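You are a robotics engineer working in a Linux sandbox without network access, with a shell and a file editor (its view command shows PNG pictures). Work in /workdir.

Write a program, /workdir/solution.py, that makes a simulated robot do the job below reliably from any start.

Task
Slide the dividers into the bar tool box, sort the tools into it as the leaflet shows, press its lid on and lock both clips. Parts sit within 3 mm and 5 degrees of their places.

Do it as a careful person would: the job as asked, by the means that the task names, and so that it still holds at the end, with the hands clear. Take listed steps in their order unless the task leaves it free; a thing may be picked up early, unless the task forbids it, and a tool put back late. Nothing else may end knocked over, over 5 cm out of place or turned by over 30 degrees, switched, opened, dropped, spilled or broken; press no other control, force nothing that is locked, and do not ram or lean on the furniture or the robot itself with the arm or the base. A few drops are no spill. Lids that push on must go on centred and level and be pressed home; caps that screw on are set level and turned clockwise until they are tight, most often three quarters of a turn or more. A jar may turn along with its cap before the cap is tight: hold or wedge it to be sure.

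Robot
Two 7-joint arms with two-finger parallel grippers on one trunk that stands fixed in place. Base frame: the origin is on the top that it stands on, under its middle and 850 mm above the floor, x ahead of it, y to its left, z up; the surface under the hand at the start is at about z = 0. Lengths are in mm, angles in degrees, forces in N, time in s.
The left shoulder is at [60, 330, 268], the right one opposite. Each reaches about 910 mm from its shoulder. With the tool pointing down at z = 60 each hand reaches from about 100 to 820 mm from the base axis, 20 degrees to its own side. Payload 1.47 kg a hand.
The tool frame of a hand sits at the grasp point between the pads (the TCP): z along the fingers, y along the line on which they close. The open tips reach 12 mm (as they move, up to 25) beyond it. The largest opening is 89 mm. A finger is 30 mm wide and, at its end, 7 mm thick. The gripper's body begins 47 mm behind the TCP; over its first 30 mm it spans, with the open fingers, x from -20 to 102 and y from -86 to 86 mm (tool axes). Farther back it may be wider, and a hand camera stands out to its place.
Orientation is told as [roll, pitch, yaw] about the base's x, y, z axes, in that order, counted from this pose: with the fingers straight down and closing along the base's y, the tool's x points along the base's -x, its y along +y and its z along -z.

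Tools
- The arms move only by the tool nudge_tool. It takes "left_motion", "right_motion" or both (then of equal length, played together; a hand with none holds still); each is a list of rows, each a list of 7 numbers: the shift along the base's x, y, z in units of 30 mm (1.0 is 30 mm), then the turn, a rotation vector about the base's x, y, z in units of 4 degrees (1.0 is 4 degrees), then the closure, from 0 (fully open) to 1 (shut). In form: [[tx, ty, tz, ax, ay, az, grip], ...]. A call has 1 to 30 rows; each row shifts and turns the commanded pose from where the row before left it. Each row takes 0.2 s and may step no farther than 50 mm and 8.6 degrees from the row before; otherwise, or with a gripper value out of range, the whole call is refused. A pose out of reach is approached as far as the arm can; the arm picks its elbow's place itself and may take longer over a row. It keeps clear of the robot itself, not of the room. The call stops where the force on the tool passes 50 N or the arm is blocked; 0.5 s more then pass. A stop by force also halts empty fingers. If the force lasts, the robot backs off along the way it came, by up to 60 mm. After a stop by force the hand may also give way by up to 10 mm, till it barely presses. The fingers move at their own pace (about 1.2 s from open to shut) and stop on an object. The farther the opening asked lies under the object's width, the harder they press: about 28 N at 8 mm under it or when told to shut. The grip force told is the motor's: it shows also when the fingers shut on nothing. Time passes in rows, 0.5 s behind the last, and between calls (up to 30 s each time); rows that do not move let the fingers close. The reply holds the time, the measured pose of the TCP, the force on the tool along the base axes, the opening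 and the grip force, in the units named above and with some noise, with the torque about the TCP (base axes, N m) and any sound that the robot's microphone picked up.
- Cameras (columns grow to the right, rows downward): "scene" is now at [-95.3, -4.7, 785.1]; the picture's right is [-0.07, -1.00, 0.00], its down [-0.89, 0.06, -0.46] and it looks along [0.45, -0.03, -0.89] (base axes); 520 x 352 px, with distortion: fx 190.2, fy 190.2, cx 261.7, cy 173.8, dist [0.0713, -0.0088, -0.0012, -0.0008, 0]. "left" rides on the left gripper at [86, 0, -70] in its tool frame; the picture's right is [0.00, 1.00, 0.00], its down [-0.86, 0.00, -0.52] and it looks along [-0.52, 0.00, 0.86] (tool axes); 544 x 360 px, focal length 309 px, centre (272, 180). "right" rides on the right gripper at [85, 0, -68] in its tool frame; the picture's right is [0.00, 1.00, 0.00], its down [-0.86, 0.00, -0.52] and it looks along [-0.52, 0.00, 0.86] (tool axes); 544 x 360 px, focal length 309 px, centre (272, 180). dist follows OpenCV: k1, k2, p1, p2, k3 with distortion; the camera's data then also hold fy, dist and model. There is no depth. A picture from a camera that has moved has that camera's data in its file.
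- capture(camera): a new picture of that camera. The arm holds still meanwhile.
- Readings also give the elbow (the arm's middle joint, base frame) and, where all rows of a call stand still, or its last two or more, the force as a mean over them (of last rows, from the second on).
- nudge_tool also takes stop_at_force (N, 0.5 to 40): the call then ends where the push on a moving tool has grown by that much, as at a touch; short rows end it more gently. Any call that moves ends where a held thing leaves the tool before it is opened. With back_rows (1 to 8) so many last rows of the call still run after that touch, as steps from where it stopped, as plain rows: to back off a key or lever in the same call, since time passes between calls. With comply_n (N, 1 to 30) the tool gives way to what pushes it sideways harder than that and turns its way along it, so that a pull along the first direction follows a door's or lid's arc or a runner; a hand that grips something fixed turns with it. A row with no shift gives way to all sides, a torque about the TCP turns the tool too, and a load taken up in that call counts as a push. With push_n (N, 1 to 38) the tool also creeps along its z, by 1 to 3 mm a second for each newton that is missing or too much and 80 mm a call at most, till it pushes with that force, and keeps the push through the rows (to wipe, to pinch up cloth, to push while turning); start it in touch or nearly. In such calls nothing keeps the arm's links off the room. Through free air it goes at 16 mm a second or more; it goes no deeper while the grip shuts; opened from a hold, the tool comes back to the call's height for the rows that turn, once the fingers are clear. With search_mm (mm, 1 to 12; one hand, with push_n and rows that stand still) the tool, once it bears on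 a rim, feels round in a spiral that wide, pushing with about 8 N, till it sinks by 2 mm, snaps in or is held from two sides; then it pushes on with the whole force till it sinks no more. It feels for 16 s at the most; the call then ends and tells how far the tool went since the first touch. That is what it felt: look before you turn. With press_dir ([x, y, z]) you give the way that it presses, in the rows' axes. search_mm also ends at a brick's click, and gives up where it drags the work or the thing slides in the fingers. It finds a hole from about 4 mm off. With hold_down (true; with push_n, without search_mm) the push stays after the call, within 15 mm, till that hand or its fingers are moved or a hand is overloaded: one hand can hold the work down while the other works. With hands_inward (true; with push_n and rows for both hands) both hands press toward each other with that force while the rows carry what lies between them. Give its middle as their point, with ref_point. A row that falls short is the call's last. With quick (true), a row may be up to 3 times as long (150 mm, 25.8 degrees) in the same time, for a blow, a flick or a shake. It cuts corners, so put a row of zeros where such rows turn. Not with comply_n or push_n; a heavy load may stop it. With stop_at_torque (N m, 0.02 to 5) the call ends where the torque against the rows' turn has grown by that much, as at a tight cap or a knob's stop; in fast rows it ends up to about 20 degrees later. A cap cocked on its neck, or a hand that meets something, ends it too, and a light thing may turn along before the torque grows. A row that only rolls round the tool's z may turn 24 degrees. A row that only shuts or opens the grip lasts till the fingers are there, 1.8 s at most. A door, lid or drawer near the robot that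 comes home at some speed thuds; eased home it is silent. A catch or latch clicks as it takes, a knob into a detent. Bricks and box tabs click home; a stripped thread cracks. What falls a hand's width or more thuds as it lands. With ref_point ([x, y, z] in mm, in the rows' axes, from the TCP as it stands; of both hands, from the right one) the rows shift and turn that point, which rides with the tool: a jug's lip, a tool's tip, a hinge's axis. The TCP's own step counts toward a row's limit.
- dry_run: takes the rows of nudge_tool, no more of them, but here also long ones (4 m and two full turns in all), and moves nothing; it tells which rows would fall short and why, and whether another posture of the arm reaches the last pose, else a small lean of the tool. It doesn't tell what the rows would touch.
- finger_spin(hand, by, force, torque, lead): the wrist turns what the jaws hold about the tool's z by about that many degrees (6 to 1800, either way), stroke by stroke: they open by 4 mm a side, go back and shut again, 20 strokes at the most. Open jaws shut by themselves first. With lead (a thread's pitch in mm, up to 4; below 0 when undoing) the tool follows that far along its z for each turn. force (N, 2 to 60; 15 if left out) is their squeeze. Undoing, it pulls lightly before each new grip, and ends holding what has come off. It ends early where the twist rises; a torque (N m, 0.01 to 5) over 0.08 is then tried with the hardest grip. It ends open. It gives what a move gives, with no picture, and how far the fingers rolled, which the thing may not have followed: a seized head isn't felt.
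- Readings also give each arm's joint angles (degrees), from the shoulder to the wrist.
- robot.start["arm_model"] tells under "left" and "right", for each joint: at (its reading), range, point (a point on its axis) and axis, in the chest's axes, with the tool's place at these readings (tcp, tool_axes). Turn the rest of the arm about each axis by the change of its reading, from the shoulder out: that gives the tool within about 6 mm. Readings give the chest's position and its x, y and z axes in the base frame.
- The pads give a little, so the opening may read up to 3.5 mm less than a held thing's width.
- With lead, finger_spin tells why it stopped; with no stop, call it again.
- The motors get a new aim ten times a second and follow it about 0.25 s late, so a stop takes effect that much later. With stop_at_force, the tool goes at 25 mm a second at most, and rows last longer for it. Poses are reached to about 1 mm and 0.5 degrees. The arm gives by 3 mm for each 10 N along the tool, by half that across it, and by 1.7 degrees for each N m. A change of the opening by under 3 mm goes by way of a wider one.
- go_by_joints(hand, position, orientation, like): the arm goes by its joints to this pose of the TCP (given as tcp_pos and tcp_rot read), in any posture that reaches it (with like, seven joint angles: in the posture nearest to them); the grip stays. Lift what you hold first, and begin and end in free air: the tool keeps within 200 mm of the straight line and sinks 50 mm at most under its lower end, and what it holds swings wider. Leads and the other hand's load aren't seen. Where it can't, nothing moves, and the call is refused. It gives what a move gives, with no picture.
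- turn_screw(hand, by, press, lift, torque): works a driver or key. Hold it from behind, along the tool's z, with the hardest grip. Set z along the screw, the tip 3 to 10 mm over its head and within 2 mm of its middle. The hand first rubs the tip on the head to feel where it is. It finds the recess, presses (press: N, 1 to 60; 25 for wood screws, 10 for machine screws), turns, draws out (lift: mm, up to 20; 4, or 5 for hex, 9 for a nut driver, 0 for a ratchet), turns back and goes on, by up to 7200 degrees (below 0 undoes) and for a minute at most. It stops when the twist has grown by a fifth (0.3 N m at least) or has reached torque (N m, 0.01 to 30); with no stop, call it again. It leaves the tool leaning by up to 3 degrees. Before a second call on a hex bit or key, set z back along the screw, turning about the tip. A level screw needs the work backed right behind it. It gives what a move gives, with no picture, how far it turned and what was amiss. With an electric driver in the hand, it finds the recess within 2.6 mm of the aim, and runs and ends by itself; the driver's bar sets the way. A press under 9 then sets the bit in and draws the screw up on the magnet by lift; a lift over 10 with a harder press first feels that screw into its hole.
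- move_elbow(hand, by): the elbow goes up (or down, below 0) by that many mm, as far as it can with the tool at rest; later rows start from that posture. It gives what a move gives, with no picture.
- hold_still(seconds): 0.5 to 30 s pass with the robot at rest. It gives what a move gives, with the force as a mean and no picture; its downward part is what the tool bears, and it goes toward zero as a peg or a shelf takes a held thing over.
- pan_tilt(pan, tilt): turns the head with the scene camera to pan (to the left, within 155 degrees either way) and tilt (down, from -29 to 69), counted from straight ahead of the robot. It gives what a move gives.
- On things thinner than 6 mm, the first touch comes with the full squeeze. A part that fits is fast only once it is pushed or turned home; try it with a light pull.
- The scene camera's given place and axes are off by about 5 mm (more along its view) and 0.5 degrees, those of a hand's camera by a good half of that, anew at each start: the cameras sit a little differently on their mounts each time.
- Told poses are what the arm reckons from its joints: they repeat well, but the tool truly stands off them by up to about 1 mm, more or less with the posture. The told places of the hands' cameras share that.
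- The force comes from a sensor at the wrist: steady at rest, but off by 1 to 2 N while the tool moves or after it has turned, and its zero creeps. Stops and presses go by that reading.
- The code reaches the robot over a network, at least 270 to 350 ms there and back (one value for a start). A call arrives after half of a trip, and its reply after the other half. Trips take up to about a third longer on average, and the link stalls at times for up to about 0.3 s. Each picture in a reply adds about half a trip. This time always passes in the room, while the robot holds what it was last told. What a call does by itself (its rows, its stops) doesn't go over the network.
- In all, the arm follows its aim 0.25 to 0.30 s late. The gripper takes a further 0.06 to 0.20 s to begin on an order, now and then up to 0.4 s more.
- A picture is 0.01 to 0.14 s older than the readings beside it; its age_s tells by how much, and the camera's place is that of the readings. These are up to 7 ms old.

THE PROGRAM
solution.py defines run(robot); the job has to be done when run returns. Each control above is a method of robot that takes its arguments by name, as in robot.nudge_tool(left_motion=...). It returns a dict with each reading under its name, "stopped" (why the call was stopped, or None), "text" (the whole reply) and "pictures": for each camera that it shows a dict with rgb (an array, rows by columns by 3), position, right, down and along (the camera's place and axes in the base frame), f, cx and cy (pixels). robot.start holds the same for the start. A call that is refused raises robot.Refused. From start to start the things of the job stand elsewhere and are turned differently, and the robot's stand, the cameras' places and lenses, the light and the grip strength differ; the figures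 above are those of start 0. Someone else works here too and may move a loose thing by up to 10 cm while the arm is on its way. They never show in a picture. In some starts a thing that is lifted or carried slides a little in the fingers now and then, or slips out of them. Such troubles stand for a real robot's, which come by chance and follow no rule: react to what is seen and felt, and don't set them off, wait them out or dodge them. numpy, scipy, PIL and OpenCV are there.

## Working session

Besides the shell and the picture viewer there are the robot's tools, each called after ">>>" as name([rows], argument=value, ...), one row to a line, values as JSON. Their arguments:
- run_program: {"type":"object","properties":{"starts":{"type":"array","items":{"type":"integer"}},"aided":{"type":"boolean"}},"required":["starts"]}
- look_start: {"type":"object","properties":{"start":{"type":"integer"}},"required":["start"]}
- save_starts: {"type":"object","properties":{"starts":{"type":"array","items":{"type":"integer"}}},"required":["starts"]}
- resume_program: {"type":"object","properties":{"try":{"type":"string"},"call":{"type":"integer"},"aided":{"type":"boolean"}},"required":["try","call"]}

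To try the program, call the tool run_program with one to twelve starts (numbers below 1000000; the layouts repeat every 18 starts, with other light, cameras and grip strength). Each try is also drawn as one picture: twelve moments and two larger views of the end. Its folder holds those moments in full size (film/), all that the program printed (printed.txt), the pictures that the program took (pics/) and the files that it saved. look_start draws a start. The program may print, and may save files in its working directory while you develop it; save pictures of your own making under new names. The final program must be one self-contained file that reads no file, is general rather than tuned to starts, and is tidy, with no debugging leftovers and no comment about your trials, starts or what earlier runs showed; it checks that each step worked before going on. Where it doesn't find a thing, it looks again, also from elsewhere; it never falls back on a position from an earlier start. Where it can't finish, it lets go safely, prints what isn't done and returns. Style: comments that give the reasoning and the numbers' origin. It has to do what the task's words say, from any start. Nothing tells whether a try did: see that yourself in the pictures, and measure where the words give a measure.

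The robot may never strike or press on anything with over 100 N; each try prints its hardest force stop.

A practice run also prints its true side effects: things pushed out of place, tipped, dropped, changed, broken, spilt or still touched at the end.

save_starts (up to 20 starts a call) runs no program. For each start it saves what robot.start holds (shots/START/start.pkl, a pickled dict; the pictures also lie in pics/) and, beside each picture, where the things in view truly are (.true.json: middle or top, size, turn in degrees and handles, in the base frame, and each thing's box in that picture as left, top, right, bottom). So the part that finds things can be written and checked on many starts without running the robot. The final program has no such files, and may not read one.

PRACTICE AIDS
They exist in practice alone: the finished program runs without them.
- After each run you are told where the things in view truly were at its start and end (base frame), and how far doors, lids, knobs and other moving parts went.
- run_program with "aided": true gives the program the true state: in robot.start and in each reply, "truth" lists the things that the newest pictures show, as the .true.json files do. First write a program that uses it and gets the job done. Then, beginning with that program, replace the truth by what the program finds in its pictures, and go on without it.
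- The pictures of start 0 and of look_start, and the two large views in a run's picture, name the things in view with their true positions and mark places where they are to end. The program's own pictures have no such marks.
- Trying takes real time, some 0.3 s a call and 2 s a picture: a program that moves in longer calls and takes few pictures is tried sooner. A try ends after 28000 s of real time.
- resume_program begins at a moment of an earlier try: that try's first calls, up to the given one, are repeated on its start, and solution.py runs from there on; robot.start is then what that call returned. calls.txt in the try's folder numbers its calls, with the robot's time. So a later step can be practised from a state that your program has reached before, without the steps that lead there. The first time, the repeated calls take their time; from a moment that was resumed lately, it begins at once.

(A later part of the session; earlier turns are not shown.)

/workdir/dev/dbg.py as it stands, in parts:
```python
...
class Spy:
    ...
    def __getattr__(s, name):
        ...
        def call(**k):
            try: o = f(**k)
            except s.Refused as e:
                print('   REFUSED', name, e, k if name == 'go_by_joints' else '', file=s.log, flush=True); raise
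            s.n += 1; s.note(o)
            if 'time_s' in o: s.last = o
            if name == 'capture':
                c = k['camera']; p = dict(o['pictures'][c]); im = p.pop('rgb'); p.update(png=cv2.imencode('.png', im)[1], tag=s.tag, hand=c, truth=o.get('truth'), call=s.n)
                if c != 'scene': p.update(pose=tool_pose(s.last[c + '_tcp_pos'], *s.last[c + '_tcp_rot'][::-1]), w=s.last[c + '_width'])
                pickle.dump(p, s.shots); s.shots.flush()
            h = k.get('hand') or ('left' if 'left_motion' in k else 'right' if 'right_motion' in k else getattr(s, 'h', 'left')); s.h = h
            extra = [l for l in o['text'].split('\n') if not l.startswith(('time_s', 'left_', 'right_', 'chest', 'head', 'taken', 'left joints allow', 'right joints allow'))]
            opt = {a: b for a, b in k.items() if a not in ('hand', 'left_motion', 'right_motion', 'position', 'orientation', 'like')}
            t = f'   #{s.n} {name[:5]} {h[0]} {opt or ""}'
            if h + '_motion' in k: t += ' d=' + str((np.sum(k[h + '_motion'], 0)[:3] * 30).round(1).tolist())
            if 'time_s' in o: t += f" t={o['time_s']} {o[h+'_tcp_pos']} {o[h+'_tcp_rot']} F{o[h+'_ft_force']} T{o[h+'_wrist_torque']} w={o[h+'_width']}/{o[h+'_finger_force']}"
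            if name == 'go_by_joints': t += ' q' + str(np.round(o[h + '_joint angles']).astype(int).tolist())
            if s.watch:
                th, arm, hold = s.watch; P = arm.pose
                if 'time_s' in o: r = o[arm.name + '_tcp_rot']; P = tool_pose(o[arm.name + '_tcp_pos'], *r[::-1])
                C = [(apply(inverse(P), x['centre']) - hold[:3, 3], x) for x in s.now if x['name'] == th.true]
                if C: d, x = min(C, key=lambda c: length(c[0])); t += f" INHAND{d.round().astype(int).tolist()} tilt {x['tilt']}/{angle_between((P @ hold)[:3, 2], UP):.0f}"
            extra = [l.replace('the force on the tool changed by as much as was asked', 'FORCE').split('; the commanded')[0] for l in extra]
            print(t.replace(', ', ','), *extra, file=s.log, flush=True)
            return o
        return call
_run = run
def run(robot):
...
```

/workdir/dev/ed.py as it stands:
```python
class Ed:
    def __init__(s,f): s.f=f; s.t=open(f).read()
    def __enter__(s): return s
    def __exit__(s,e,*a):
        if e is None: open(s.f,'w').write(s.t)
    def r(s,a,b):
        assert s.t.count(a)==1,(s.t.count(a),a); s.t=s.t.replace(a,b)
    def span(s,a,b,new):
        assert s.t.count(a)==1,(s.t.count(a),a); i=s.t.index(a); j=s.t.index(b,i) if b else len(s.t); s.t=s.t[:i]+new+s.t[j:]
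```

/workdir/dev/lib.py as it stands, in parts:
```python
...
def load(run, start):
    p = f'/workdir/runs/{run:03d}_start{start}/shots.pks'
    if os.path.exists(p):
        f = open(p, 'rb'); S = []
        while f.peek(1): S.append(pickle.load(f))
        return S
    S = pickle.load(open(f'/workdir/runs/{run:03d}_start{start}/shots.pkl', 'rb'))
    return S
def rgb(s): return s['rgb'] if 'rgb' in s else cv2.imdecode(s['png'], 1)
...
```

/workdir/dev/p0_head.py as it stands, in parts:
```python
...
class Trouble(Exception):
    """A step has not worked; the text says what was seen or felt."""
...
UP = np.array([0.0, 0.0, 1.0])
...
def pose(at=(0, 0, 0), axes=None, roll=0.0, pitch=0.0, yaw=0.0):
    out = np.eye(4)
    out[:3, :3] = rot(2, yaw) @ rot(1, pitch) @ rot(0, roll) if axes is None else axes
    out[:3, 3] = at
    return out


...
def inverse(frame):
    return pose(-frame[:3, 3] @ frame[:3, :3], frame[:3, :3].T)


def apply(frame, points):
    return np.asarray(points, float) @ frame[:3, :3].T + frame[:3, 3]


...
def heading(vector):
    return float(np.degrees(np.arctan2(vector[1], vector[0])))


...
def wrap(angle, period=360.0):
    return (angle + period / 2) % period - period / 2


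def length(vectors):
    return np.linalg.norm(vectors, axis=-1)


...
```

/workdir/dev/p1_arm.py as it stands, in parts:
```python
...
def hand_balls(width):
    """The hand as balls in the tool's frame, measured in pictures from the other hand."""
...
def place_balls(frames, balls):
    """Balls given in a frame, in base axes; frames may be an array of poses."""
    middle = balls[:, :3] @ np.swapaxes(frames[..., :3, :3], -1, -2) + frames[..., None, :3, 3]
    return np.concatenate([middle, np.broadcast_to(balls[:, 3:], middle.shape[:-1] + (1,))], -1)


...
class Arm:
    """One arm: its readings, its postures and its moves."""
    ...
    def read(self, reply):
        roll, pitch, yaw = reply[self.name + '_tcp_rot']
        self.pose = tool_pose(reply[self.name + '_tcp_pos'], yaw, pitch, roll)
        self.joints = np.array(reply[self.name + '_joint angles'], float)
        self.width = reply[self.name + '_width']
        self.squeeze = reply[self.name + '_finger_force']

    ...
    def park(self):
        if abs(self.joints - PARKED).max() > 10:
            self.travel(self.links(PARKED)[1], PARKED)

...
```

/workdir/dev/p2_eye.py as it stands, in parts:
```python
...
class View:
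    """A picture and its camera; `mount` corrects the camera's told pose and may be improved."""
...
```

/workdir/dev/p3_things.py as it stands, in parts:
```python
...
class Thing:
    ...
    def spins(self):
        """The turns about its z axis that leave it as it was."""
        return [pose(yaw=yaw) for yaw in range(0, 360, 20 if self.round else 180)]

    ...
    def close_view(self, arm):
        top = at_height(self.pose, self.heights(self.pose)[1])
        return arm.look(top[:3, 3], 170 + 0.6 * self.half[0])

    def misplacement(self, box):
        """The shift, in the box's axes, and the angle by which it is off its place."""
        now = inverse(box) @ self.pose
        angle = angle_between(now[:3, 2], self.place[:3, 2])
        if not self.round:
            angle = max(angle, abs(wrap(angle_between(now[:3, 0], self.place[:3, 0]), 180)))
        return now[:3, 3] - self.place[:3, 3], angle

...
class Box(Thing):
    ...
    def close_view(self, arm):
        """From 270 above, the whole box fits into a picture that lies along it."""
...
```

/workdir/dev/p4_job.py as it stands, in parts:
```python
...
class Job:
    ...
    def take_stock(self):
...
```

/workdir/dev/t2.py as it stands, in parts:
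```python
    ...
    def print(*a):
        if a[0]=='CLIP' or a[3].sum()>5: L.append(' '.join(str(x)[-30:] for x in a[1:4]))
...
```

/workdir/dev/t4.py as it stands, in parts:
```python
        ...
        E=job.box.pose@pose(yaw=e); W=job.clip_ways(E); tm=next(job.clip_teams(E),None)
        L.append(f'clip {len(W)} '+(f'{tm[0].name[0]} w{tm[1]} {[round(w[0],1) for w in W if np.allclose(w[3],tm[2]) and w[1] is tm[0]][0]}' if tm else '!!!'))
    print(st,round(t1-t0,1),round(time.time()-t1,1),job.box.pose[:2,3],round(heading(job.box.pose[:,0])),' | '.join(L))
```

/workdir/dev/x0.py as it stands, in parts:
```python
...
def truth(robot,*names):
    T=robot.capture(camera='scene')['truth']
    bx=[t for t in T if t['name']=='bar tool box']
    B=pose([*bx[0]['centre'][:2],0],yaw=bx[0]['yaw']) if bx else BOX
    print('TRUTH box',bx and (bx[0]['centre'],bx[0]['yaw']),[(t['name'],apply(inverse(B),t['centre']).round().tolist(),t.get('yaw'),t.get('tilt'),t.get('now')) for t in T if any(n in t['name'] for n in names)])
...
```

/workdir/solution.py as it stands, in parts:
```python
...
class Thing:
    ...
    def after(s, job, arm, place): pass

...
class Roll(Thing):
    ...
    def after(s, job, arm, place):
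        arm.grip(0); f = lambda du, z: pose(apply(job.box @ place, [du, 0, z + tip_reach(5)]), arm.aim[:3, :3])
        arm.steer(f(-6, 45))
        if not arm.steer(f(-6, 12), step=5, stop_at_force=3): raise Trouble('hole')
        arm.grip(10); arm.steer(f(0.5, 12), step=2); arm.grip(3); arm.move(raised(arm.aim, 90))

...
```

```bash
cd /workdir/dev; sed -i 's/np.allclose(w\[3\],tm\[2\])/np.array_equal(w[3],tm[2])/; s/if r.cost>6: L.append(f.{th.name} /if r.cost>6 or not r.into_box: L.append(f'"'"'{"" if r.into_box else "RELAY "}{th.name} /' t4.py; python3 t4.py
```

```text
0 2.1 1.6 [333. -66.] -90 clip 24 r w60 1.2 | clip 38 l w60 0.6
1 2.1 0.8 [243. -99.] -4 sticker roll l 6.7 | white straws r 6.3 | clip 25 l w60 0.4 | clip 4 r w0 13.0
2 1.4 1.6 [ 310. -167.] -84 clip 20 r w60 0.3 | clip 42 l w60 0.9
3 1.9 0.6 [ 309. -175.] -176 white straws r 6.0 | clip 6 r w89.0 3.0 | clip 11 r w89.0 2.1
4 1.6 1.4 [317. -15.] 91 black straws r 6.5 | clip 24 r w60 0.1 | clip 25 r w60 1.7
5 2.4 1.5 [ 358. -161.] -95 charger r 6.7 | black straws r 8.0 | clip 24 r w60 0.5 | clip 44 r w60 0.1
6 2.1 0.9 [356. -80.] -15 clip 4 r w89.0 3.1 | clip 24 r w60 1.4
7 2.4 0.9 [ 259. -118.] 179 white straws r 8.8 | clip 8 r w89.0 4.2 | clip 23 l w60 0.3
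8 2.2 1.1 [246. -59.] 146 white straws r 8.0 | clip 4 r w89.0 4.4 | clip 30 l w60 0.0
9 2.1 0.9 [379. -60.] 18 RELAY sticker roll l 5.4 | clip 4 r w89.0 2.1 | clip 22 l w60 0.5
10 3.2 0.6 [ 289. -200.] 170 right cross divider l 6.3 | cup 2 l 6.2 | white straws r 8.7 | black straws r 11.9 | clip 2 r w89.0 2.2 | clip 4 r w89.0 2.0
11 2.5 1.9 [217. -91.] -96 RELAY sticker roll l 4.8 | clip 8 r w89.0 3.4 | clip 33 l w0 2.1
12 2.0 1.4 [ 394. -154.] -80 left cross divider r 6.3 | charger l 10.2 | clip 20 r w60 0.2 | clip 44 r w60 0.1
13 1.9 1.3 [318. -60.] -89 right cross divider r 6.4 | short divider l 6.7 | black straws l 9.0 | clip 22 r w60 1.5 | clip 34 r w60 0.1
14 3.0 1.0 [ 203. -126.] -177 right cross divider r 6.4 | whisk l 6.4 | white straws r 11.2 | clip 6 r w60 5.6 | clip 32 r w60 0.3
15 2.3 1.4 [333. -34.] -86 short divider l 8.2 | clip 30 r w60 0.7 | clip 30 r w60 0.1
16 1.8 1.1 [232. -72.] 6 left cross divider l 6.4 | clip 41 r w60 0.0 | clip 2 r w0 12.8
17 2.4 1.5 [ 346. -156.] -93 charger l 7.8 | cup 1 r 6.1 | black straws r 8.8 | clip 24 r w60 0.6 | clip 44 l w60 0.5
```

```bash
cd /workdir/dev; df -h /workdir | tail -1; du -sh ../runs; ls ../runs/022_start2; cp dbg.py dbg_old.py; python3 - <<'E'
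from ed import Ed
with Ed('dbg.py') as e:
    e.r("            if s.watch:\n","            if s.watch and s.watch[1].load is not None:\n")
    e.r("x['name'] == th.true]","x['name'] == TRUE[th.name[:4]]]")
    e.r("w=s.last[c + '_width'])","w=s.last[c + '_width'], mount=s.job.arms[c == 'right'].mount.copy(), box=s.job.box.pose, load=s.job.arms[c == 'right'].load)")
    e.span("_run = run",None,'''TRUE = {'long': 'long divider', 'left': 'cross divider', 'righ': 'cross divider', 'shor': 'short divider', 'char': 'spare charger', 'stic': 'sticker roll', 'cup ': 'small measuring cup', 'whis': 'cased whisk', 'whit': 'straw bundle', 'blac': 'straw bundle', 'lid': 'tool box lid', 'box': 'bar tool box'}
RESUME = None; HOOK = None
def _near(th, p):
    C = [x for x in SPY.now if x['name'] == TRUE[th.name[:4]]]
    return min(C, key=lambda x: length(p - x['centre'])) if C else None
def _true_off(job, th):
    b = _near(job.box, np.zeros(3))
    if not b: return None
    B = pose([*b['centre'][:2], 0], yaw=heading(job.box.pose[:, 0])); x = _near(th, (B @ th.place)[:3, 3])
    return x and ((apply(inverse(B), x['centre']) - th.place[:3, 3]).round().astype(int).tolist(), x.get('tilt'), round(wrap(x['yaw'] - b['yaw'], 90)) if th.name[:3] not in ('cup', 'sti') else 0)
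def _wrap(cls, name, before=None, after=None):
    f = getattr(cls, name)
    def g(*a, **k):
        old = SPY.tag; SPY.tag = name + ' ' + ' '.join(x.name for x in a if isinstance(x, Thing))
        if before: before(*a)
        try: r = f(*a, **k)
        finally: SPY.tag = old
        if after: after(r, *a)
        return r
    setattr(cls, name, g)
_agreement = agreement; SCORES = []
def agreement(*a): SCORES.append(_agreement(*a)); return SCORES[-1]
def _scores(): o = np.sort(SCORES)[::-1][:4]; SCORES.clear(); return ' '.join('%.2f' % x for x in o)
def _spot(r, job, th, *a):
    x = r and _near(th, th.pose[:3, 3])
    print('SPOT', th.name, r, _scores(), *((th.pose[:3, 3].round(), 'err', th.pose[:3, 3] - x['centre'], round(wrap(heading(th.pose[:, 0]) - x['yaw'], 180), 1)) if x else ()))
def _insp(r, job, th, *a): print('INSPECT', th.name, _scores(), *((th.misplacement(job.box.pose)[0], round(th.misplacement(job.box.pose)[1], 1)) if th.pose is not None else ('LOST',)), 'true', _true_off(job, th))
def _save(job, th):
    print('STEP', getattr(th, 'name', th), 'call', SPY.n, 'cpu', round(time.process_time()))
    keep = [(o, o.robot) for o in (job, *job.arms)]
    for o, _ in keep: o.robot = None
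    st = dict(things=[t.__dict__ for t in job.things + [job.box]], room=job.room.__dict__, arms=[(a.camera, a.mount, a.closure, a.aim) for a in job.arms], trays=job.trays)
    st['things'] = [{k: v for k, v in d.items() if k in ('pose', 'packed')} for d in st['things']]
    for o, r in keep: o.robot = r
    pickle.dump(st, open(f'state{SPY.n}.pkl', 'wb'))
def _init(r, job, *a): SPY.job = job
def _picked(r, job, th, route): SPY.watch = (th, route.arm, r)
_wrap(Job, '__init__', None, _init); _wrap(Job, 'spot', lambda *a: SCORES.clear(), _spot); _wrap(Job, 'inspect', None, _insp); _wrap(Job, 'pack', _save); _wrap(Job, 'lock', _save)
_wrap(Job, 'still_there', lambda *a: SCORES.clear(), lambda r, job, th, arm: print('STILL', th.name, r, _scores()))
_wrap(Job, 'choose', None, lambda r, job, th, *a: print('CHOOSE', th.name, r.arm.name, round(r.cost, 1), 'grasp', round(r.grasp.cost, 1), r.grasp.width, '' if r.into_box else 'RELAY'))
_wrap(Job, 'pick', None, _picked); _wrap(Job, 'locate'); _wrap(Job, 'survey'); _wrap(Job, 'calibrate'); _wrap(Job, 'hunt', lambda job, th: print('HUNT', th.name))
_wrap(Job, 'sweep_clip', lambda job, arm, w, *a: print('CLIP', arm.name, w))
_wrap(Arm, 'feel', None, lambda r, *a: r and print('   left', round(r, 1)))
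_Ti = Trouble.__init__
def _trouble(s, *a): _Ti(s, *a); print('RAISE', type(s).__name__, *a)
Trouble.__init__ = _trouble
_run = run
def run(robot):
    np.set_printoptions(precision=1, suppress=True, linewidth=200)
    spy = Spy(robot); out = sys.stdout; sys.stdout = spy.log; t0 = time.time()
    globals()['SPY'] = spy
    if RESUME:
        st = pickle.load(open(RESUME, 'rb')); s0 = pickle.load(open('/workdir/shots/0/start.pkl', 'rb'))
        spy.start = dict(s0, **{k: v for k, v in robot.hold_still(seconds=.5).items() if k != 'pictures'}); spy.last = spy.start
        def stock(job):
            for t, d in zip(job.things + [job.box], st['things']): t.__dict__.update(d)
            job.room.__dict__.update(st['room']); job.trays = st['trays']
            for a, d in zip(job.arms, st['arms']): a.camera, a.mount, a.closure, a.aim = d
        Job.take_stock = stock; pk = Job.pack; Job.pack = lambda job, th: th.packed or pk(job, th)
    if HOOK: HOOK()
    try:
        _run(spy)
        if 'truth' in robot.start:
            job = spy.job; spy.tag = 'final'; job.box.close_view(job.arms[1]); job.arms[1].park()
            O = {t.name: _true_off(job, t) for t in job.things}; bad = {n: o for n, o in O.items() if not o or length(o[0]) > 2.9 or abs(o[2]) > 4 or abs(wrap(o[1], 90)) > 4 and 'straw' not in n}
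            print('FINAL', O); print('VERDICT', bad, [x.get('now') for x in spy.now if 'clip' in x['name']])
    except Exception:
        traceback.print_exc(file=spy.log); print('CRASH', traceback.format_exc()[-300:], file=out)
    finally:
        print('real', round(time.time() - t0), 'cpu', round(time.process_time())); spy.log.flush(); sys.stdout = out
''')
E
cat > mk.sh <<'E'
#!/bin/bash
# mk.sh [extra files...]
cd /workdir/dev; cat p0_head.py p2_eye.py p1_arm.py p3_things.py p4_job.py "$@" > ../solution.py; python3 -c "exec(open('../solution.py').read())"
E
chmod +x mk.sh; bash mk.sh dbg.py
python3 - <<'E'
# offline check of take_stock with recorded pictures
from lib import *
exec(open('../solution.py').read().split('# ---- development')[0])
for st,rn in ((18,18),(24,19),(32,20)):
    S=load(rn,st); it={}
    class Rb:
        start=pickle.load(open(f'../shots/{st-18}/start.pkl','rb'))
        def pan_tilt(**k): pass
        def capture(camera): return dict(pictures=dict(scene=dict(S[0],rgb=rgb(S[0]))))
    def look(arm,target,d,*a):
        s=min((s for s in S if s['hand']==arm.name and s['tag'] in('survey','cal') and 'used' not in s),key=lambda s:length(np.add(target,UP*d)-s['position'])); s['used']=1
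        return View(dict(s,rgb=rgb(s)),arm.mount,place_balls(s['pose'],hand_balls(s['w'])[:-6]))
    Arm.look=look; Arm.park=lambda a:0
    job=Job(Rb); t0=time.time(); job.take_stock(); T=pickle.load(open(f'../runs/{rn:03d}_start{st}/truth.pkl','rb'))
    print(st,time.time()-t0,[(t.name[:5],None if t.pose is None else round(min(length(t.pose[:2,3]-x['centre'][:2]) for x in T))) for t in job.things+[job.box]],heading(job.box.pose[:,0]))
E
```

```text
/dev/vda        252G  2.8G   79G   4% /
1.3G	../runs
calls.txt
film
film.png
log.txt
pics
printed.txt
shots.pks
solution.py
18 12.122763633728027 [('long ', 1), ('left ', 1), ('right', 1), ('short', 1), ('charg', 1), ('stick', 1), ('cup 1', 1), ('cup 2', 2), ('cup 3', 0), ('whisk', 1), ('white', 2), ('black', 3), ('lid', 2), ('box', 2)] -90.22216639943713
24 12.84915542602539 [('long ', 0), ('left ', 0), ('right', 0), ('short', 0), ('charg', 0), ('stick', 0), ('cup 1', 2), ('cup 2', 1), ('cup 3', 1), ('whisk', 1), ('white', 2), ('black', 2), ('lid', 3), ('box', 2)] -15.216475606715612
32 12.101835489273071 [('long ', 1), ('left ', 1), ('right', 1), ('short', 1), ('charg', 1), ('stick', 1), ('cup 1', 2), ('cup 2', 1), ('cup 3', 1), ('whisk', 0), ('white', 1), ('black', 2), ('lid', 1), ('box', 1)] -176.74564752389787
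```

```bash
cd /workdir/dev; sed -i 's/range(0, 360, 20 if self.round else 180)/range(0, 360, 18 if self.round else 180)/' p3_things.py; bash mk.sh dbg.py
```

```text
(no output)
```

>>> run_program(starts=[0,7,9,10], aided=true)

```text
start 0: the program ran to its end; ended at 787 s after 441 calls; force stops 0; side effects: none; picture: runs/023_start0/film.png
truly, at the start (base frame, mm): bar tool box middle [333.0, -66.0, 43.0], turned -90.0 degrees; long divider middle [345.0, 371.0, 34.0], turned 0.0 degrees; cross divider middle [420.0, 331.0, 34.0], turned 0.0 degrees; cross divider middle [270.0, 331.0, 34.0], turned 0.0 degrees; short divider middle [250.0, 291.0, 34.0], turned 0.0 degrees; sticker roll middle [270.0, 237.0, 26.0], turned -90.0 degrees; spare charger middle [511.0, 55.0, 29.0], turned 47.0 degrees; cased whisk middle [564.0, 282.0, 53.0], turned -8.0 degrees; straw bundle middle [336.0, -253.0, 15.0], turned -5.0 degrees; straw bundle middle [319.0, -290.0, 15.0], turned -5.0 degrees; small measuring cup middle [87.0, 31.0, 24.0], turned -180.0 degrees; small measuring cup middle [301.0, 447.0, 24.0], turned 71.0 degrees; small measuring cup middle [461.0, 136.0, 30.0], turned -79.0 degrees; tool box lid middle [314.0, -410.0, 24.0], turned -5.0 degrees; right lid clip middle [333.0, -204.0, 58.0], turned to 149.5 degrees (shut 0.0, open 150.0); tool box leaflet middle [666.0, -37.0, 133.0], turned -91.0 degrees
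truly, at the end (base frame, mm): bar tool box middle [320.0, -56.0, 43.0], turned -81.0 degrees; long divider middle [361.0, -48.0, 32.0], turned -81.0 degrees; cross divider middle [293.0, -13.0, 58.0], turned 5.0 degrees; cross divider middle [270.0, 331.0, 34.0], turned 0.0 degrees; short divider middle [250.0, 291.0, 34.0], turned 0.0 degrees; sticker roll middle [270.0, 237.0, 26.0], turned -90.0 degrees; spare charger middle [511.0, 55.0, 29.0], turned 47.0 degrees; cased whisk middle [564.0, 282.0, 53.0], turned -8.0 degrees; straw bundle middle [336.0, -253.0, 15.0], turned -5.0 degrees; straw bundle middle [319.0, -290.0, 15.0], turned -5.0 degrees; small measuring cup middle [87.0, 31.0, 24.0], turned -180.0 degrees; small measuring cup middle [301.0, 447.0, 24.0], turned 71.0 degrees; small measuring cup middle [461.0, 136.0, 30.0], turned -79.0 degrees; tool box lid middle [314.0, -410.0, 24.0], turned -5.0 degrees; water pitcher lid middle [616.0, 488.0, 288.0], turned -111.0 degrees; right tool tray middle [317.0, -374.0, 5.0], turned -95.0 degrees
truly, parts that move: right lid clip turns from 0 (shut) to 150 (open) degrees: 149.5 at the start, 149.5 to 150 on the way, 150 at the end; left lid clip turns from 0 (shut) to 150 (open) degrees: 149.5 at the start, 149.5 to 150 on the way, 150 at the end

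start 7: the program ran to its end; ended at 1756 s after 1060 calls; force stops 0; side effects: none; picture: runs/023_start7/film.png
truly, at the start (base frame, mm): bar tool box middle [259.0, -118.0, 43.0], turned 179.0 degrees; long divider middle [345.0, 371.0, 34.0], turned 0.0 degrees; cross divider middle [420.0, 331.0, 34.0], turned 0.0 degrees; cross divider middle [270.0, 331.0, 34.0], turned 0.0 degrees; short divider middle [250.0, 291.0, 34.0], turned 0.0 degrees; sticker roll middle [352.0, 467.0, 20.0], turned -120.0 degrees; spare charger middle [541.0, 241.0, 29.0], turned 157.0 degrees; cased whisk middle [388.0, 184.0, 59.0], turned 93.0 degrees; straw bundle middle [358.0, -257.0, 15.0], turned 1.0 degrees; straw bundle middle [345.0, -295.0, 15.0], turned 1.0 degrees; small measuring cup middle [98.0, 150.0, 24.0], turned 124.0 degrees; small measuring cup middle [288.0, 50.0, 24.0], turned 112.0 degrees; small measuring cup middle [485.0, -78.0, 24.0], turned 94.0 degrees; tool box lid middle [353.0, -415.0, 24.0], turned 1.0 degrees; left lid clip middle [398.0, -120.0, 58.0], turned to 149.6 degrees (shut 0.0, open 150.0); left tool tray middle [345.0, 255.0, 10.0], turned -90.0 degrees
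truly, at the end (base frame, mm): bar tool box middle [267.0, -103.0, 43.0], turned 179.0 degrees; long divider middle [268.0, -145.0, 32.0], turned -1.0 degrees; cross divider middle [303.0, -83.0, 58.0], turned -96.0 degrees; cross divider middle [228.0, -77.0, 32.0], turned -90.0 degrees; short divider middle [349.0, -80.0, 32.0], turned -1.0 degrees; sticker roll middle [349.0, -47.0, 24.0], turned -8.0 degrees; spare charger middle [347.0, -113.0, 33.0], turned 179.0 degrees; cased whisk middle [388.0, 184.0, 59.0], turned 93.0 degrees; straw bundle middle [358.0, -257.0, 15.0], turned 1.0 degrees; straw bundle middle [345.0, -295.0, 15.0], turned 1.0 degrees; small measuring cup middle [268.0, -78.0, 42.0], turned 158.0 degrees; small measuring cup middle [288.0, 50.0, 24.0], turned 112.0 degrees; small measuring cup middle [267.0, -78.0, 28.0], turned 36.0 degrees; tool box lid middle [353.0, -415.0, 24.0], turned 1.0 degrees; water pitcher lid middle [616.0, 488.0, 288.0], turned -111.0 degrees
truly, parts that move: left lid clip turns from 0 (shut) to 150 (open) degrees: 149.6 at the start, 149.6 to 150 on the way, 150 at the end; right lid clip turns from 0 (shut) to 150 (open) degrees: 149.6 at the start, 149.6 to 150 on the way, 150 at the end; middle bench drawer slides from 0 (shut) to 340 (open) mm: 0 at the start, 0 to 0 on the way, 0 at the end

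start 9: the program ran to its end; ended at 532 s after 309 calls; force stops 0; side effects: none; picture: runs/023_start9/film.png
truly, at the start (base frame, mm): bar tool box middle [379.0, -60.0, 43.0], turned 18.0 degrees; long divider middle [364.0, 355.0, 34.0], turned -3.0 degrees; cross divider middle [437.0, 311.0, 34.0], turned -3.0 degrees; cross divider middle [287.0, 319.0, 34.0], turned -3.0 degrees; short divider middle [265.0, 280.0, 34.0], turned -3.0 degrees; sticker roll middle [22.0, 197.0, 20.0], turned -141.0 degrees; spare charger middle [353.0, 444.0, 29.0], turned 155.0 degrees; cased whisk middle [135.0, 104.0, 53.0], turned -67.0 degrees; straw bundle middle [385.0, -243.0, 15.0], turned -2.0 degrees; straw bundle middle [370.0, -280.0, 15.0], turned -2.0 degrees; small measuring cup middle [248.0, 147.0, 30.0], turned -113.0 degrees; small measuring cup middle [343.0, 142.0, 30.0], turned -88.0 degrees; small measuring cup middle [444.0, 224.0, 30.0], turned -150.0 degrees; tool box lid middle [372.0, -401.0, 24.0], turned -2.0 degrees; water pitcher lid middle [616.0, 488.0, 288.0], turned -111.0 degrees; right lid clip middle [511.0, -17.0, 58.0], turned to 149.6 degrees (shut 0.0, open 150.0)
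truly, at the end (base frame, mm): bar tool box middle [376.0, -57.0, 43.0], turned 16.0 degrees; long divider middle [378.0, -66.0, 11.0], turned -9.0 degrees; cross divider middle [428.0, 3.0, 69.0], turned 18.0 degrees; cross divider middle [315.0, -46.0, 19.0], turned 58.0 degrees; short divider middle [265.0, 280.0, 34.0], turned -3.0 degrees; sticker roll middle [22.0, 197.0, 20.0], turned -141.0 degrees; spare charger middle [353.0, 444.0, 29.0], turned 155.0 degrees; cased whisk middle [135.0, 104.0, 53.0], turned -67.0 degrees; straw bundle middle [385.0, -243.0, 15.0], turned -2.0 degrees; straw bundle middle [370.0, -280.0, 15.0], turned -2.0 degrees; small measuring cup middle [248.0, 147.0, 30.0], turned -113.0 degrees; small measuring cup middle [343.0, 142.0, 30.0], turned -88.0 degrees; small measuring cup middle [444.0, 224.0, 30.0], turned -150.0 degrees; tool box lid middle [372.0, -401.0, 24.0], turned -2.0 degrees; water pitcher lid middle [616.0, 488.0, 288.0], turned -111.0 degrees
truly, parts that move: right lid clip turns from 0 (shut) to 150 (open) degrees: 149.6 at the start, 149.6 to 150 on the way, 150 at the end; left lid clip turns from 0 (shut) to 150 (open) degrees: 149.6 at the start, 149.6 to 150 on the way, 150 at the end

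start 10: the program ran to its end; ended at 1601 s after 1011 calls; force stops 0; side effects: none; picture: runs/023_start10/film.png
truly, at the start (base frame, mm): bar tool box middle [289.0, -200.0, 43.0], turned 170.0 degrees; long divider middle [295.0, 271.0, 34.0], turned 0.0 degrees; cross divider middle [370.0, 231.0, 34.0], turned 0.0 degrees; cross divider middle [220.0, 231.0, 34.0], turned 0.0 degrees; short divider middle [200.0, 191.0, 34.0], turned 0.0 degrees; sticker roll middle [497.0, 170.0, 20.0], turned -169.0 degrees; spare charger middle [274.0, -26.0, 29.0], turned 142.0 degrees; cased whisk middle [400.0, 145.0, 59.0], turned -90.0 degrees; straw bundle middle [296.0, -356.0, 15.0], turned 0.0 degrees; straw bundle middle [283.0, -394.0, 15.0], turned 0.0 degrees; small measuring cup middle [191.0, 90.0, 30.0], turned -159.0 degrees; small measuring cup middle [6.0, 149.0, 24.0], turned 7.0 degrees; small measuring cup middle [324.0, 353.0, 24.0], turned -84.0 degrees; tool box lid middle [289.0, -514.0, 24.0], turned 0.0 degrees; left lid clip middle [425.0, -225.0, 58.0], turned to 149.6 degrees (shut 0.0, open 150.0); water pitcher lid middle [566.0, 388.0, 288.0], turned -111.0 degrees
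truly, at the end (base frame, mm): bar tool box middle [299.0, -177.0, 43.0], turned 165.0 degrees; long divider middle [288.0, -218.0, 32.0], turned -15.0 degrees; cross divider middle [344.0, -164.0, 32.0], turned -105.0 degrees; cross divider middle [266.0, -142.0, 32.0], turned -105.0 degrees; short divider middle [382.0, -174.0, 32.0], turned -15.0 degrees; sticker roll middle [392.0, -143.0, 24.0], turned 102.0 degrees; spare charger middle [377.0, -207.0, 33.0], turned 165.0 degrees; cased whisk middle [400.0, 145.0, 59.0], turned -90.0 degrees; straw bundle middle [296.0, -356.0, 15.0], turned 0.0 degrees; straw bundle middle [283.0, -394.0, 15.0], turned 0.0 degrees; small measuring cup middle [305.0, -153.0, 28.0], turned 113.0 degrees; small measuring cup middle [6.0, 149.0, 24.0], turned 7.0 degrees; small measuring cup middle [305.0, -153.0, 42.0], turned -27.0 degrees; tool box lid middle [289.0, -514.0, 24.0], turned 0.0 degrees; water pitcher lid middle [566.0, 388.0, 288.0], turned -111.0 degrees; right tool tray middle [289.0, -478.0, 5.0], turned -90.0 degrees
truly, parts that move: left lid clip turns from 0 (shut) to 150 (open) degrees: 149.6 at the start, 149.6 to 150 on the way, 150 at the end; right lid clip turns from 0 (shut) to 150 (open) degrees: 149.6 at the start, 149.6 to 150 on the way, 150 at the end
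```

```bash
cd /workdir; ls; ls runs | tail -8; wc -l dev/p*.py; for s in 0 7 9 10; do echo == $s; wc -l runs/023_start$s/log.txt; done
```

```text
dev
pics
runs
shots
solution.py
start0
020_start34
020_start35
021_start2
022_start2
023_start0
023_start10
023_start7
023_start9
  107 dev/p0_head.py
  399 dev/p1_arm.py
  227 dev/p2_eye.py
  392 dev/p3_things.py
  517 dev/p4_job.py
 1642 total
== 0
588 runs/023_start0/log.txt
== 7
1311 runs/023_start7/log.txt
== 9
409 runs/023_start9/log.txt
== 10
1226 runs/023_start10/log.txt
```

```bash
cd /workdir/dev; cat p0_head.py p2_eye.py
```

```text
"""Pack the bar tool box as its leaflet shows, press the lid on and lock both clips.

Lengths are in mm, angles in degrees, forces in N.  A pose is a 4 x 4 matrix.  The box's own
frame has its origin on the table under the box's middle, x along the long side and y toward
the back, that is away from the label, as in the leaflet's view from above.
"""
import collections
import itertools

import cv2
import numpy as np
from scipy.spatial.transform import Rotation


class Trouble(Exception):
    """A step has not worked; the text says what was seen or felt."""


class Lost(Trouble):
    """The thing that was carried is no longer between the fingers."""


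class NoWay(Trouble):
    """The arm cannot get to a pose with room to spare."""


# ---------------------------------------------------------------------------------------------
# Poses
# ---------------------------------------------------------------------------------------------

UP = np.array([0.0, 0.0, 1.0])
FINGERS_DOWN = np.diag([-1.0, 1.0, -1.0])       # the tool's axes at roll = pitch = yaw = 0


def rot(axis, angle):
    """Turn about x, y or z (axis 0, 1, 2); an array of angles gives an array of matrices."""
    angle = np.radians(np.asarray(angle, float))
    i, j = (axis + 1) % 3, (axis + 2) % 3
    out = np.zeros(angle.shape + (3, 3))
    out[..., axis, axis] = 1
    out[..., i, i] = out[..., j, j] = np.cos(angle)
    out[..., j, i] = np.sin(angle)
    out[..., i, j] = -np.sin(angle)
    return out


def pose(at=(0, 0, 0), axes=None, roll=0.0, pitch=0.0, yaw=0.0):
    out = np.eye(4)
    out[:3, :3] = rot(2, yaw) @ rot(1, pitch) @ rot(0, roll) if axes is None else axes
    out[:3, 3] = at
    return out


def tool_pose(at, yaw=0.0, pitch=0.0, roll=0.0):
    return pose(at, rot(2, yaw) @ rot(1, pitch) @ rot(0, roll) @ FINGERS_DOWN)


def inverse(frame):
    return pose(-frame[:3, 3] @ frame[:3, :3], frame[:3, :3].T)


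def apply(frame, points):
    return np.asarray(points, float) @ frame[:3, :3].T + frame[:3, 3]


def shifted(frame, by):
    return pose(frame[:3, 3] + by, frame[:3, :3])


def raised(frame, by):
    return shifted(frame, UP * by)


def at_height(frame, z):
    return raised(frame, z - frame[2, 3])


def turn_of(vector):
    return Rotation.from_rotvec(vector, degrees=True).as_matrix()


def difference(start, end):
    """The shift and the rotation vector, in base axes, that lead from one pose to another."""
    turn = Rotation.from_matrix(end[:3, :3] @ start[:3, :3].T)
    return end[:3, 3] - start[:3, 3], turn.as_rotvec(degrees=True)


def heading(vector):
    return float(np.degrees(np.arctan2(vector[1], vector[0])))


def angle_between(a, b):
    return float(np.degrees(np.arccos(np.clip(np.dot(a, b), -1, 1))))


def wrap(angle, period=360.0):
    return (angle + period / 2) % period - period / 2


def length(vectors):
    return np.linalg.norm(vectors, axis=-1)


def unit(vectors):
    return vectors / np.maximum(length(vectors), 1e-9)[..., None]


# ---------------------------------------------------------------------------------------------
# Seeing.  A thing is known by the outlines of a few convex pieces.  Most things are clear or
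# white and the steel table glares, so only the direction of an edge counts, not its contrast.
# Pixels and directions in a picture are complex numbers: column + i row.
# ---------------------------------------------------------------------------------------------

# A cue tells what there is more of inside an outline than outside it: weights of red, green, blue.
ANY = None
BLUE, GREEN, YELLOW = (-0.3, -0.3, 0.6), (-0.5, 0.8, -0.3), (0.3, 0.3, -0.6)
LIGHT, DARK = (0.2, 0.2, 0.4), (-0.35, -0.35, -0.1)

# `where` picks the points of the outline that count, if not all of them do.
Piece = collections.namedtuple('Piece', 'corners cue weight where', defaults=(ANY, 1.0, None))


def ring(radius, *heights):
    turn = np.exp(2j * np.pi * np.arange(24) / 24) * radius * 1.005
    return np.array([(p.real, p.imag, z) for p in turn for z in heights])


def slab(xs, ys, zs, bevel=0.0):
    """The corners of a cuboid; a single number stands for plus and minus that much."""
    spans = [(-s, s) if np.isscalar(s) else s for s in (xs, ys, zs)]
    corners = np.array(list(itertools.product(*spans)), float)
    inward = bevel * np.sign(np.round(corners.mean(0) - corners, 6))
    return np.unique(np.vstack([corners + inward * (1 - axis) for axis in np.eye(3)]), axis=0)


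def sample(image, pixels):
    flat = pixels.astype(np.complex64).reshape(len(pixels), -1)
    values = cv2.remap(image, flat.real.copy(), flat.imag.copy(), cv2.INTER_LINEAR)
    return values.reshape(pixels.shape + image.shape[2:])


class View:
    """A picture and its camera; `mount` corrects the camera's told pose and may be improved."""

    def __init__(self, picture, mount=np.eye(4), hidden=()):
        self.rgb = cv2.GaussianBlur(picture['rgb'].astype(np.float32), (0, 0), 0.8)
        axes = np.array([picture['right'], picture['down'], picture['along']]).T
        self.told = pose(picture['position'], Rotation.from_matrix(axes).as_matrix())
        self.mount = mount
        self.focal, self.centre = picture['f'], picture['cx'] - 0.5 + 1j * (picture['cy'] - 0.5)
        self.dist = picture.get('dist')
        # Most of any picture is plain, so the median slope is that of the grain.
        self.grain = max(float(np.median(length(self.rgb[:, 2:] - self.rgb[:, :-2]))) / 2, 0.8)
        self.open = np.pad(np.ones(np.subtract(self.rgb.shape[:2], 8), np.uint8), 4)
        for ball in hidden:
            at, size = self.project(ball[:3]), (ball[3] + 6) * self.scale(ball[:3])
            if abs(at) < 2000:
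                cv2.circle(self.open, (int(at.real), int(at.imag)), int(size), 0, -1)

    def project(self, points, mount=None):
        local = apply(inverse(self.told @ (self.mount if mount is None else mount)), points)
        p = (local[..., 0] + 1j * local[..., 1]) / np.maximum(local[..., 2], 1)
        if self.dist is not None:
            k1, k2, p1, p2, k3 = self.dist
            r2, skew = np.minimum(abs(p) ** 2, 2.5), p2 + 1j * p1
            p = p * (1 + r2 * (k1 + r2 * (k2 + r2 * k3))) + 2 * skew * r2 + np.conj(skew) * p * p
        return self.centre + self.focal * p

    def scale(self, point):
        """Pixels to the millimetre."""
        return self.focal / max((point - self.told[:3, 3]) @ self.told[:3, 2], 30)

    def shows(self, pixels):
        return sample(self.open, pixels) > 0

    def outline(self, piece, frame):
        """Points of a piece's outline that are in view, their pixels and outward directions."""
        pixels = self.project(apply(frame, piece.corners))
        start = cv2.convexHull(np.float32([pixels.real, pixels.imag]).T, returnPoints=False)[:, 0]
        end = np.roll(start, -1)
        sides = pixels[end] - pixels[start] + 1e-6
        counts = (24 / len(sides) + 48 * abs(sides) / abs(sides).sum()).astype(int)
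        side = np.repeat(np.arange(len(sides)), counts)
        share = np.concatenate([np.arange(1, n + 1) / (n + 1) for n in counts])[:, None]
        points = piece.corners[start[side]] * (1 - share) + piece.corners[end[side]] * share
        pixels, outward = self.project(apply(frame, points)), -1j * sides[side] / abs(sides[side])
        counted = piece.where(points) if piece.where else np.ones(len(points), bool)
        shown = self.shows(pixels) & counted
        return points[shown], pixels[shown], outward[shown], piece.weight / max(counted.sum(), 8)

    def slopes(self, cue, pixels, outward):
        """How steep the picture is across an outline, and from 0 to 1 how like an edge."""
        steps = outward[..., None] * np.array([-0.7 + 1j, -0.7 - 1j, 0.7 + 1j, 0.7 - 1j])
        a, b, c, d = np.moveaxis(sample(self.rgb, pixels[..., None] + steps), -2, 0)
        across, along = (a + b - c - d) / 2.8, (a + c - b - d) / 4
        across, along = [length(s) if cue is ANY else s @ cue for s in (across, along)]
        across = np.maximum(across, 0)
        return across, across ** 4 / (across ** 4 + (3 * along) ** 4 + (2 * self.grain) ** 4)

    def flow(self, cue, blur):
        """Each pixel's edge direction, shorter where it is faint; doubled if it has no sign."""
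        image = self.rgb if cue is ANY else self.rgb @ np.float32(cue)
        dx, dy = (cv2.Sobel(image, -1, *order, scale=-1 / 8) for order in ((1, 0), (0, 1)))
        if cue is ANY:
            xx, xy, yy = (cv2.transform(a * b, np.ones((1, 3)))
                          for a, b in ((dx, dx), (dx, dy), (dy, dy)))
            parts, faint = (xx - yy, 2 * xy, xx + yy), 4 * self.grain ** 2
        else:
            parts, faint = (dx, dy, cv2.magnitude(dx, dy)), self.grain
        x, y, size = (cv2.GaussianBlur(part, (0, 0), blur) for part in parts)
        return cv2.merge([x / (size + faint), y / (size + faint)])


def agreement(pieces, frame, views):
    """The share of a thing's outlines on which the pictures have a fitting edge."""
    found = shown = 0.0
    for view, piece in itertools.product(views, pieces):
        points, pixels, outward, weight = view.outline(piece, frame)
        if len(points):
            near = np.array([-1, 0, 1]) * max(0.7, 0.5 * view.scale(frame[:3, 3]))
            like = view.slopes(piece.cue, pixels[:, None] + outward[:, None] * near,
                               outward[:, None])[1]
            found += weight * like.max(1).sum()
            shown += weight * len(points)
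    return found / max(shown, 0.35 * sum(piece.weight for piece in pieces))


def fit(pieces, frame, views, free=(0, 1, 5), mount=None, reaches=(4, 2.5, 1.5, 1.5)):
    """Draw a thing's outlines onto the nearest edges, looking so many mm to either side.

    `free` lists what may change: shifts along (0 to 2) and turns about (3 to 5) the base's
    axes.  A `mount` that is given is improved too, in place.
    """
    def changed(values):
        change = np.zeros(12)
        change[unknown] = values
        return (pose(frame[:3, 3] + change[:3], turn_of(change[3:6]) @ frame[:3, :3]),
                None if mount is None else pose(change[6:9], turn_of(change[9:])))

    def misfit(values):
        moved, remount = changed(values)
        return np.concatenate([((view.project(apply(moved, points), remount) - edge) / outward).real
                               for view, points, edge, outward, _ in matches])

    unknown = list(free) + ([] if mount is None else list(range(6, 12)))
    # How far off the first guess may be; the last six are the scatter of the cameras' mounts.
    spread = np.array([3, 3, 3, 4, 4, 4, 2.5, 2.5, 5, 0.3, 0.3, 0.3])[unknown]
    values = np.zeros(len(unknown))
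    for reach in reaches:
        matches = []
        for view in views:
            found = [nearest_edges(view, piece, changed(values)[0], reach) for piece in pieces]
            if any(found):
                matches.append((view, *map(np.concatenate, zip(*filter(None, found)))))
        if not matches:
            break
        weight, off = np.concatenate([match[-1] for match in matches]), misfit(values)
        slope = np.array([misfit(values + step) - off for step in np.eye(len(values)) / 20]).T * 20
        for tolerance in np.array([1, 0.7, 0.5, 0.5]) * reach:
            pull = 40 * slope.T * weight / (1 + (off / tolerance) ** 2)
            step = -np.linalg.solve(pull @ slope + np.diag(spread ** -2.0),
                                    pull @ off + values / spread ** 2)
            values, off = values + step, off + slope @ step
        if mount is not None:
            mount[:] = changed(values)[1]
    return changed(values)[0]


def nearest_edges(view, piece, frame, reach):
    points, pixels, outward, weight = view.outline(piece, frame)
    if not len(points):
        return None
    steps = np.linspace(-1, 1, 21)
    reach = max(reach * view.scale(frame[:3, 3]), 2.0)
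    steep, like = view.slopes(piece.cue, pixels[:, None] + outward[:, None] * reach * steps,
                              outward[:, None])
    before, middle, after = steep[:, :-2], steep[:, 1:-1], steep[:, 2:]
    merit = (middle >= np.maximum(before, after)) * like[:, 1:-1]
    best = np.arange(len(points)), (merit * np.sqrt(middle) * (1.5 - steps[1:-1] ** 2)).argmax(1)
    peak = steps[1:-1][best[1]] + 0.05 * (after - before)[best] / np.maximum(
        (2 * middle - before - after)[best], 1e-3)
    return points, pixels + outward * reach * peak.clip(-1, 1), outward, weight * merit[best]


def search(pieces, start, views, radius, turns=(0,), count=1, step=3.0):
    """The likeliest poses of a thing, shifted level from `start` and turned by one of `turns`.

    The pictures' edges are laid onto the level of each piece's top, where those of the thing
    coincide, and the piece's plan is slid over them.
    """
    plans = [piece.corners @ start[:3, :3].T for piece in pieces]
    rim = int(max(length(plan[:, :2]).max() for plan in plans) / step) + 2
    nx, ny = (np.broadcast_to(radius, 2) // step).astype(int)
    grid = np.mgrid[-nx - rim:nx + rim + 1, -ny - rim:ny + rim + 1, 0:1][..., 0].transpose(1, 2, 0)
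    layers = []
    for piece, plan in zip(pieces, plans):
        power = 2 if piece.cue is ANY else 1
        hull = cv2.convexHull(np.float32(plan[:, :2]))[:, 0] @ [1, 1j]
        top = np.mean([plan[abs(plan @ [1, 1j, 0] - corner) < 0.5, 2].max() for corner in hull])
        level = grid * step + start[:3, 3] + UP * top
        total, seen = 0, 0
        for view in views:
            pixels = view.project(level)
            flow = view.flow(piece.cue, max(0.5 * step * view.focal / view.told[2, 3], 0.6))
            x_axis = np.gradient(pixels, axis=0) + 1j * np.gradient(pixels, axis=1)
            shown = view.shows(pixels)
            total += shown * (sample(flow, pixels) @ [1, -1j]) * (x_axis / abs(x_axis)) ** power
            seen += shown
        sides = np.roll(hull, -1) - hull
        marks = np.array([(corner + side * (k + 0.5) / n, -1j * side / abs(side))
                          for corner, side in zip(hull, sides)
                          for n in [1 + int(20 * abs(side) / abs(sides).sum())] for k in range(n)])
        if piece.where:
            points = [(p.real, p.imag, top) for p in marks[:, 0]]
            marks = marks[piece.where(points @ start[:3, :3])]
        edges = total / (seen + 0.3) * piece.weight / max(len(marks), 1)
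        layers.append((np.float32(edges.real), np.float32(edges.imag), power, marks))
    best = np.full((2 * nx + 1, 2 * ny + 1), -np.inf, np.float32)
    best_turn = np.zeros_like(best)
    for turn in turns:
        votes = np.zeros_like(best)
        for real, imag, power, marks in layers:
            for point, outward in marks * np.exp(1j * np.radians(turn)):
                i, j = rim + round(point.real / step), rim + round(point.imag / step)
                window, wanted = np.s_[i:i + 2 * nx + 1, j:j + 2 * ny + 1], complex(outward ** power)
                votes += real[window] * wanted.real + imag[window] * wanted.imag
        best_turn[votes > best] = turn
        best = np.maximum(best, votes)
    peaks = np.argwhere(best == cv2.dilate(best, np.ones((7, 7))))
    peaks = peaks[np.argsort(-best[tuple(peaks.T)])[:count]]
    return [pose(start[:3, 3] + step * np.array([i - nx, j - ny, 0]),
                 rot(2, best_turn[i, j]) @ start[:3, :3]) for i, j in peaks]
```

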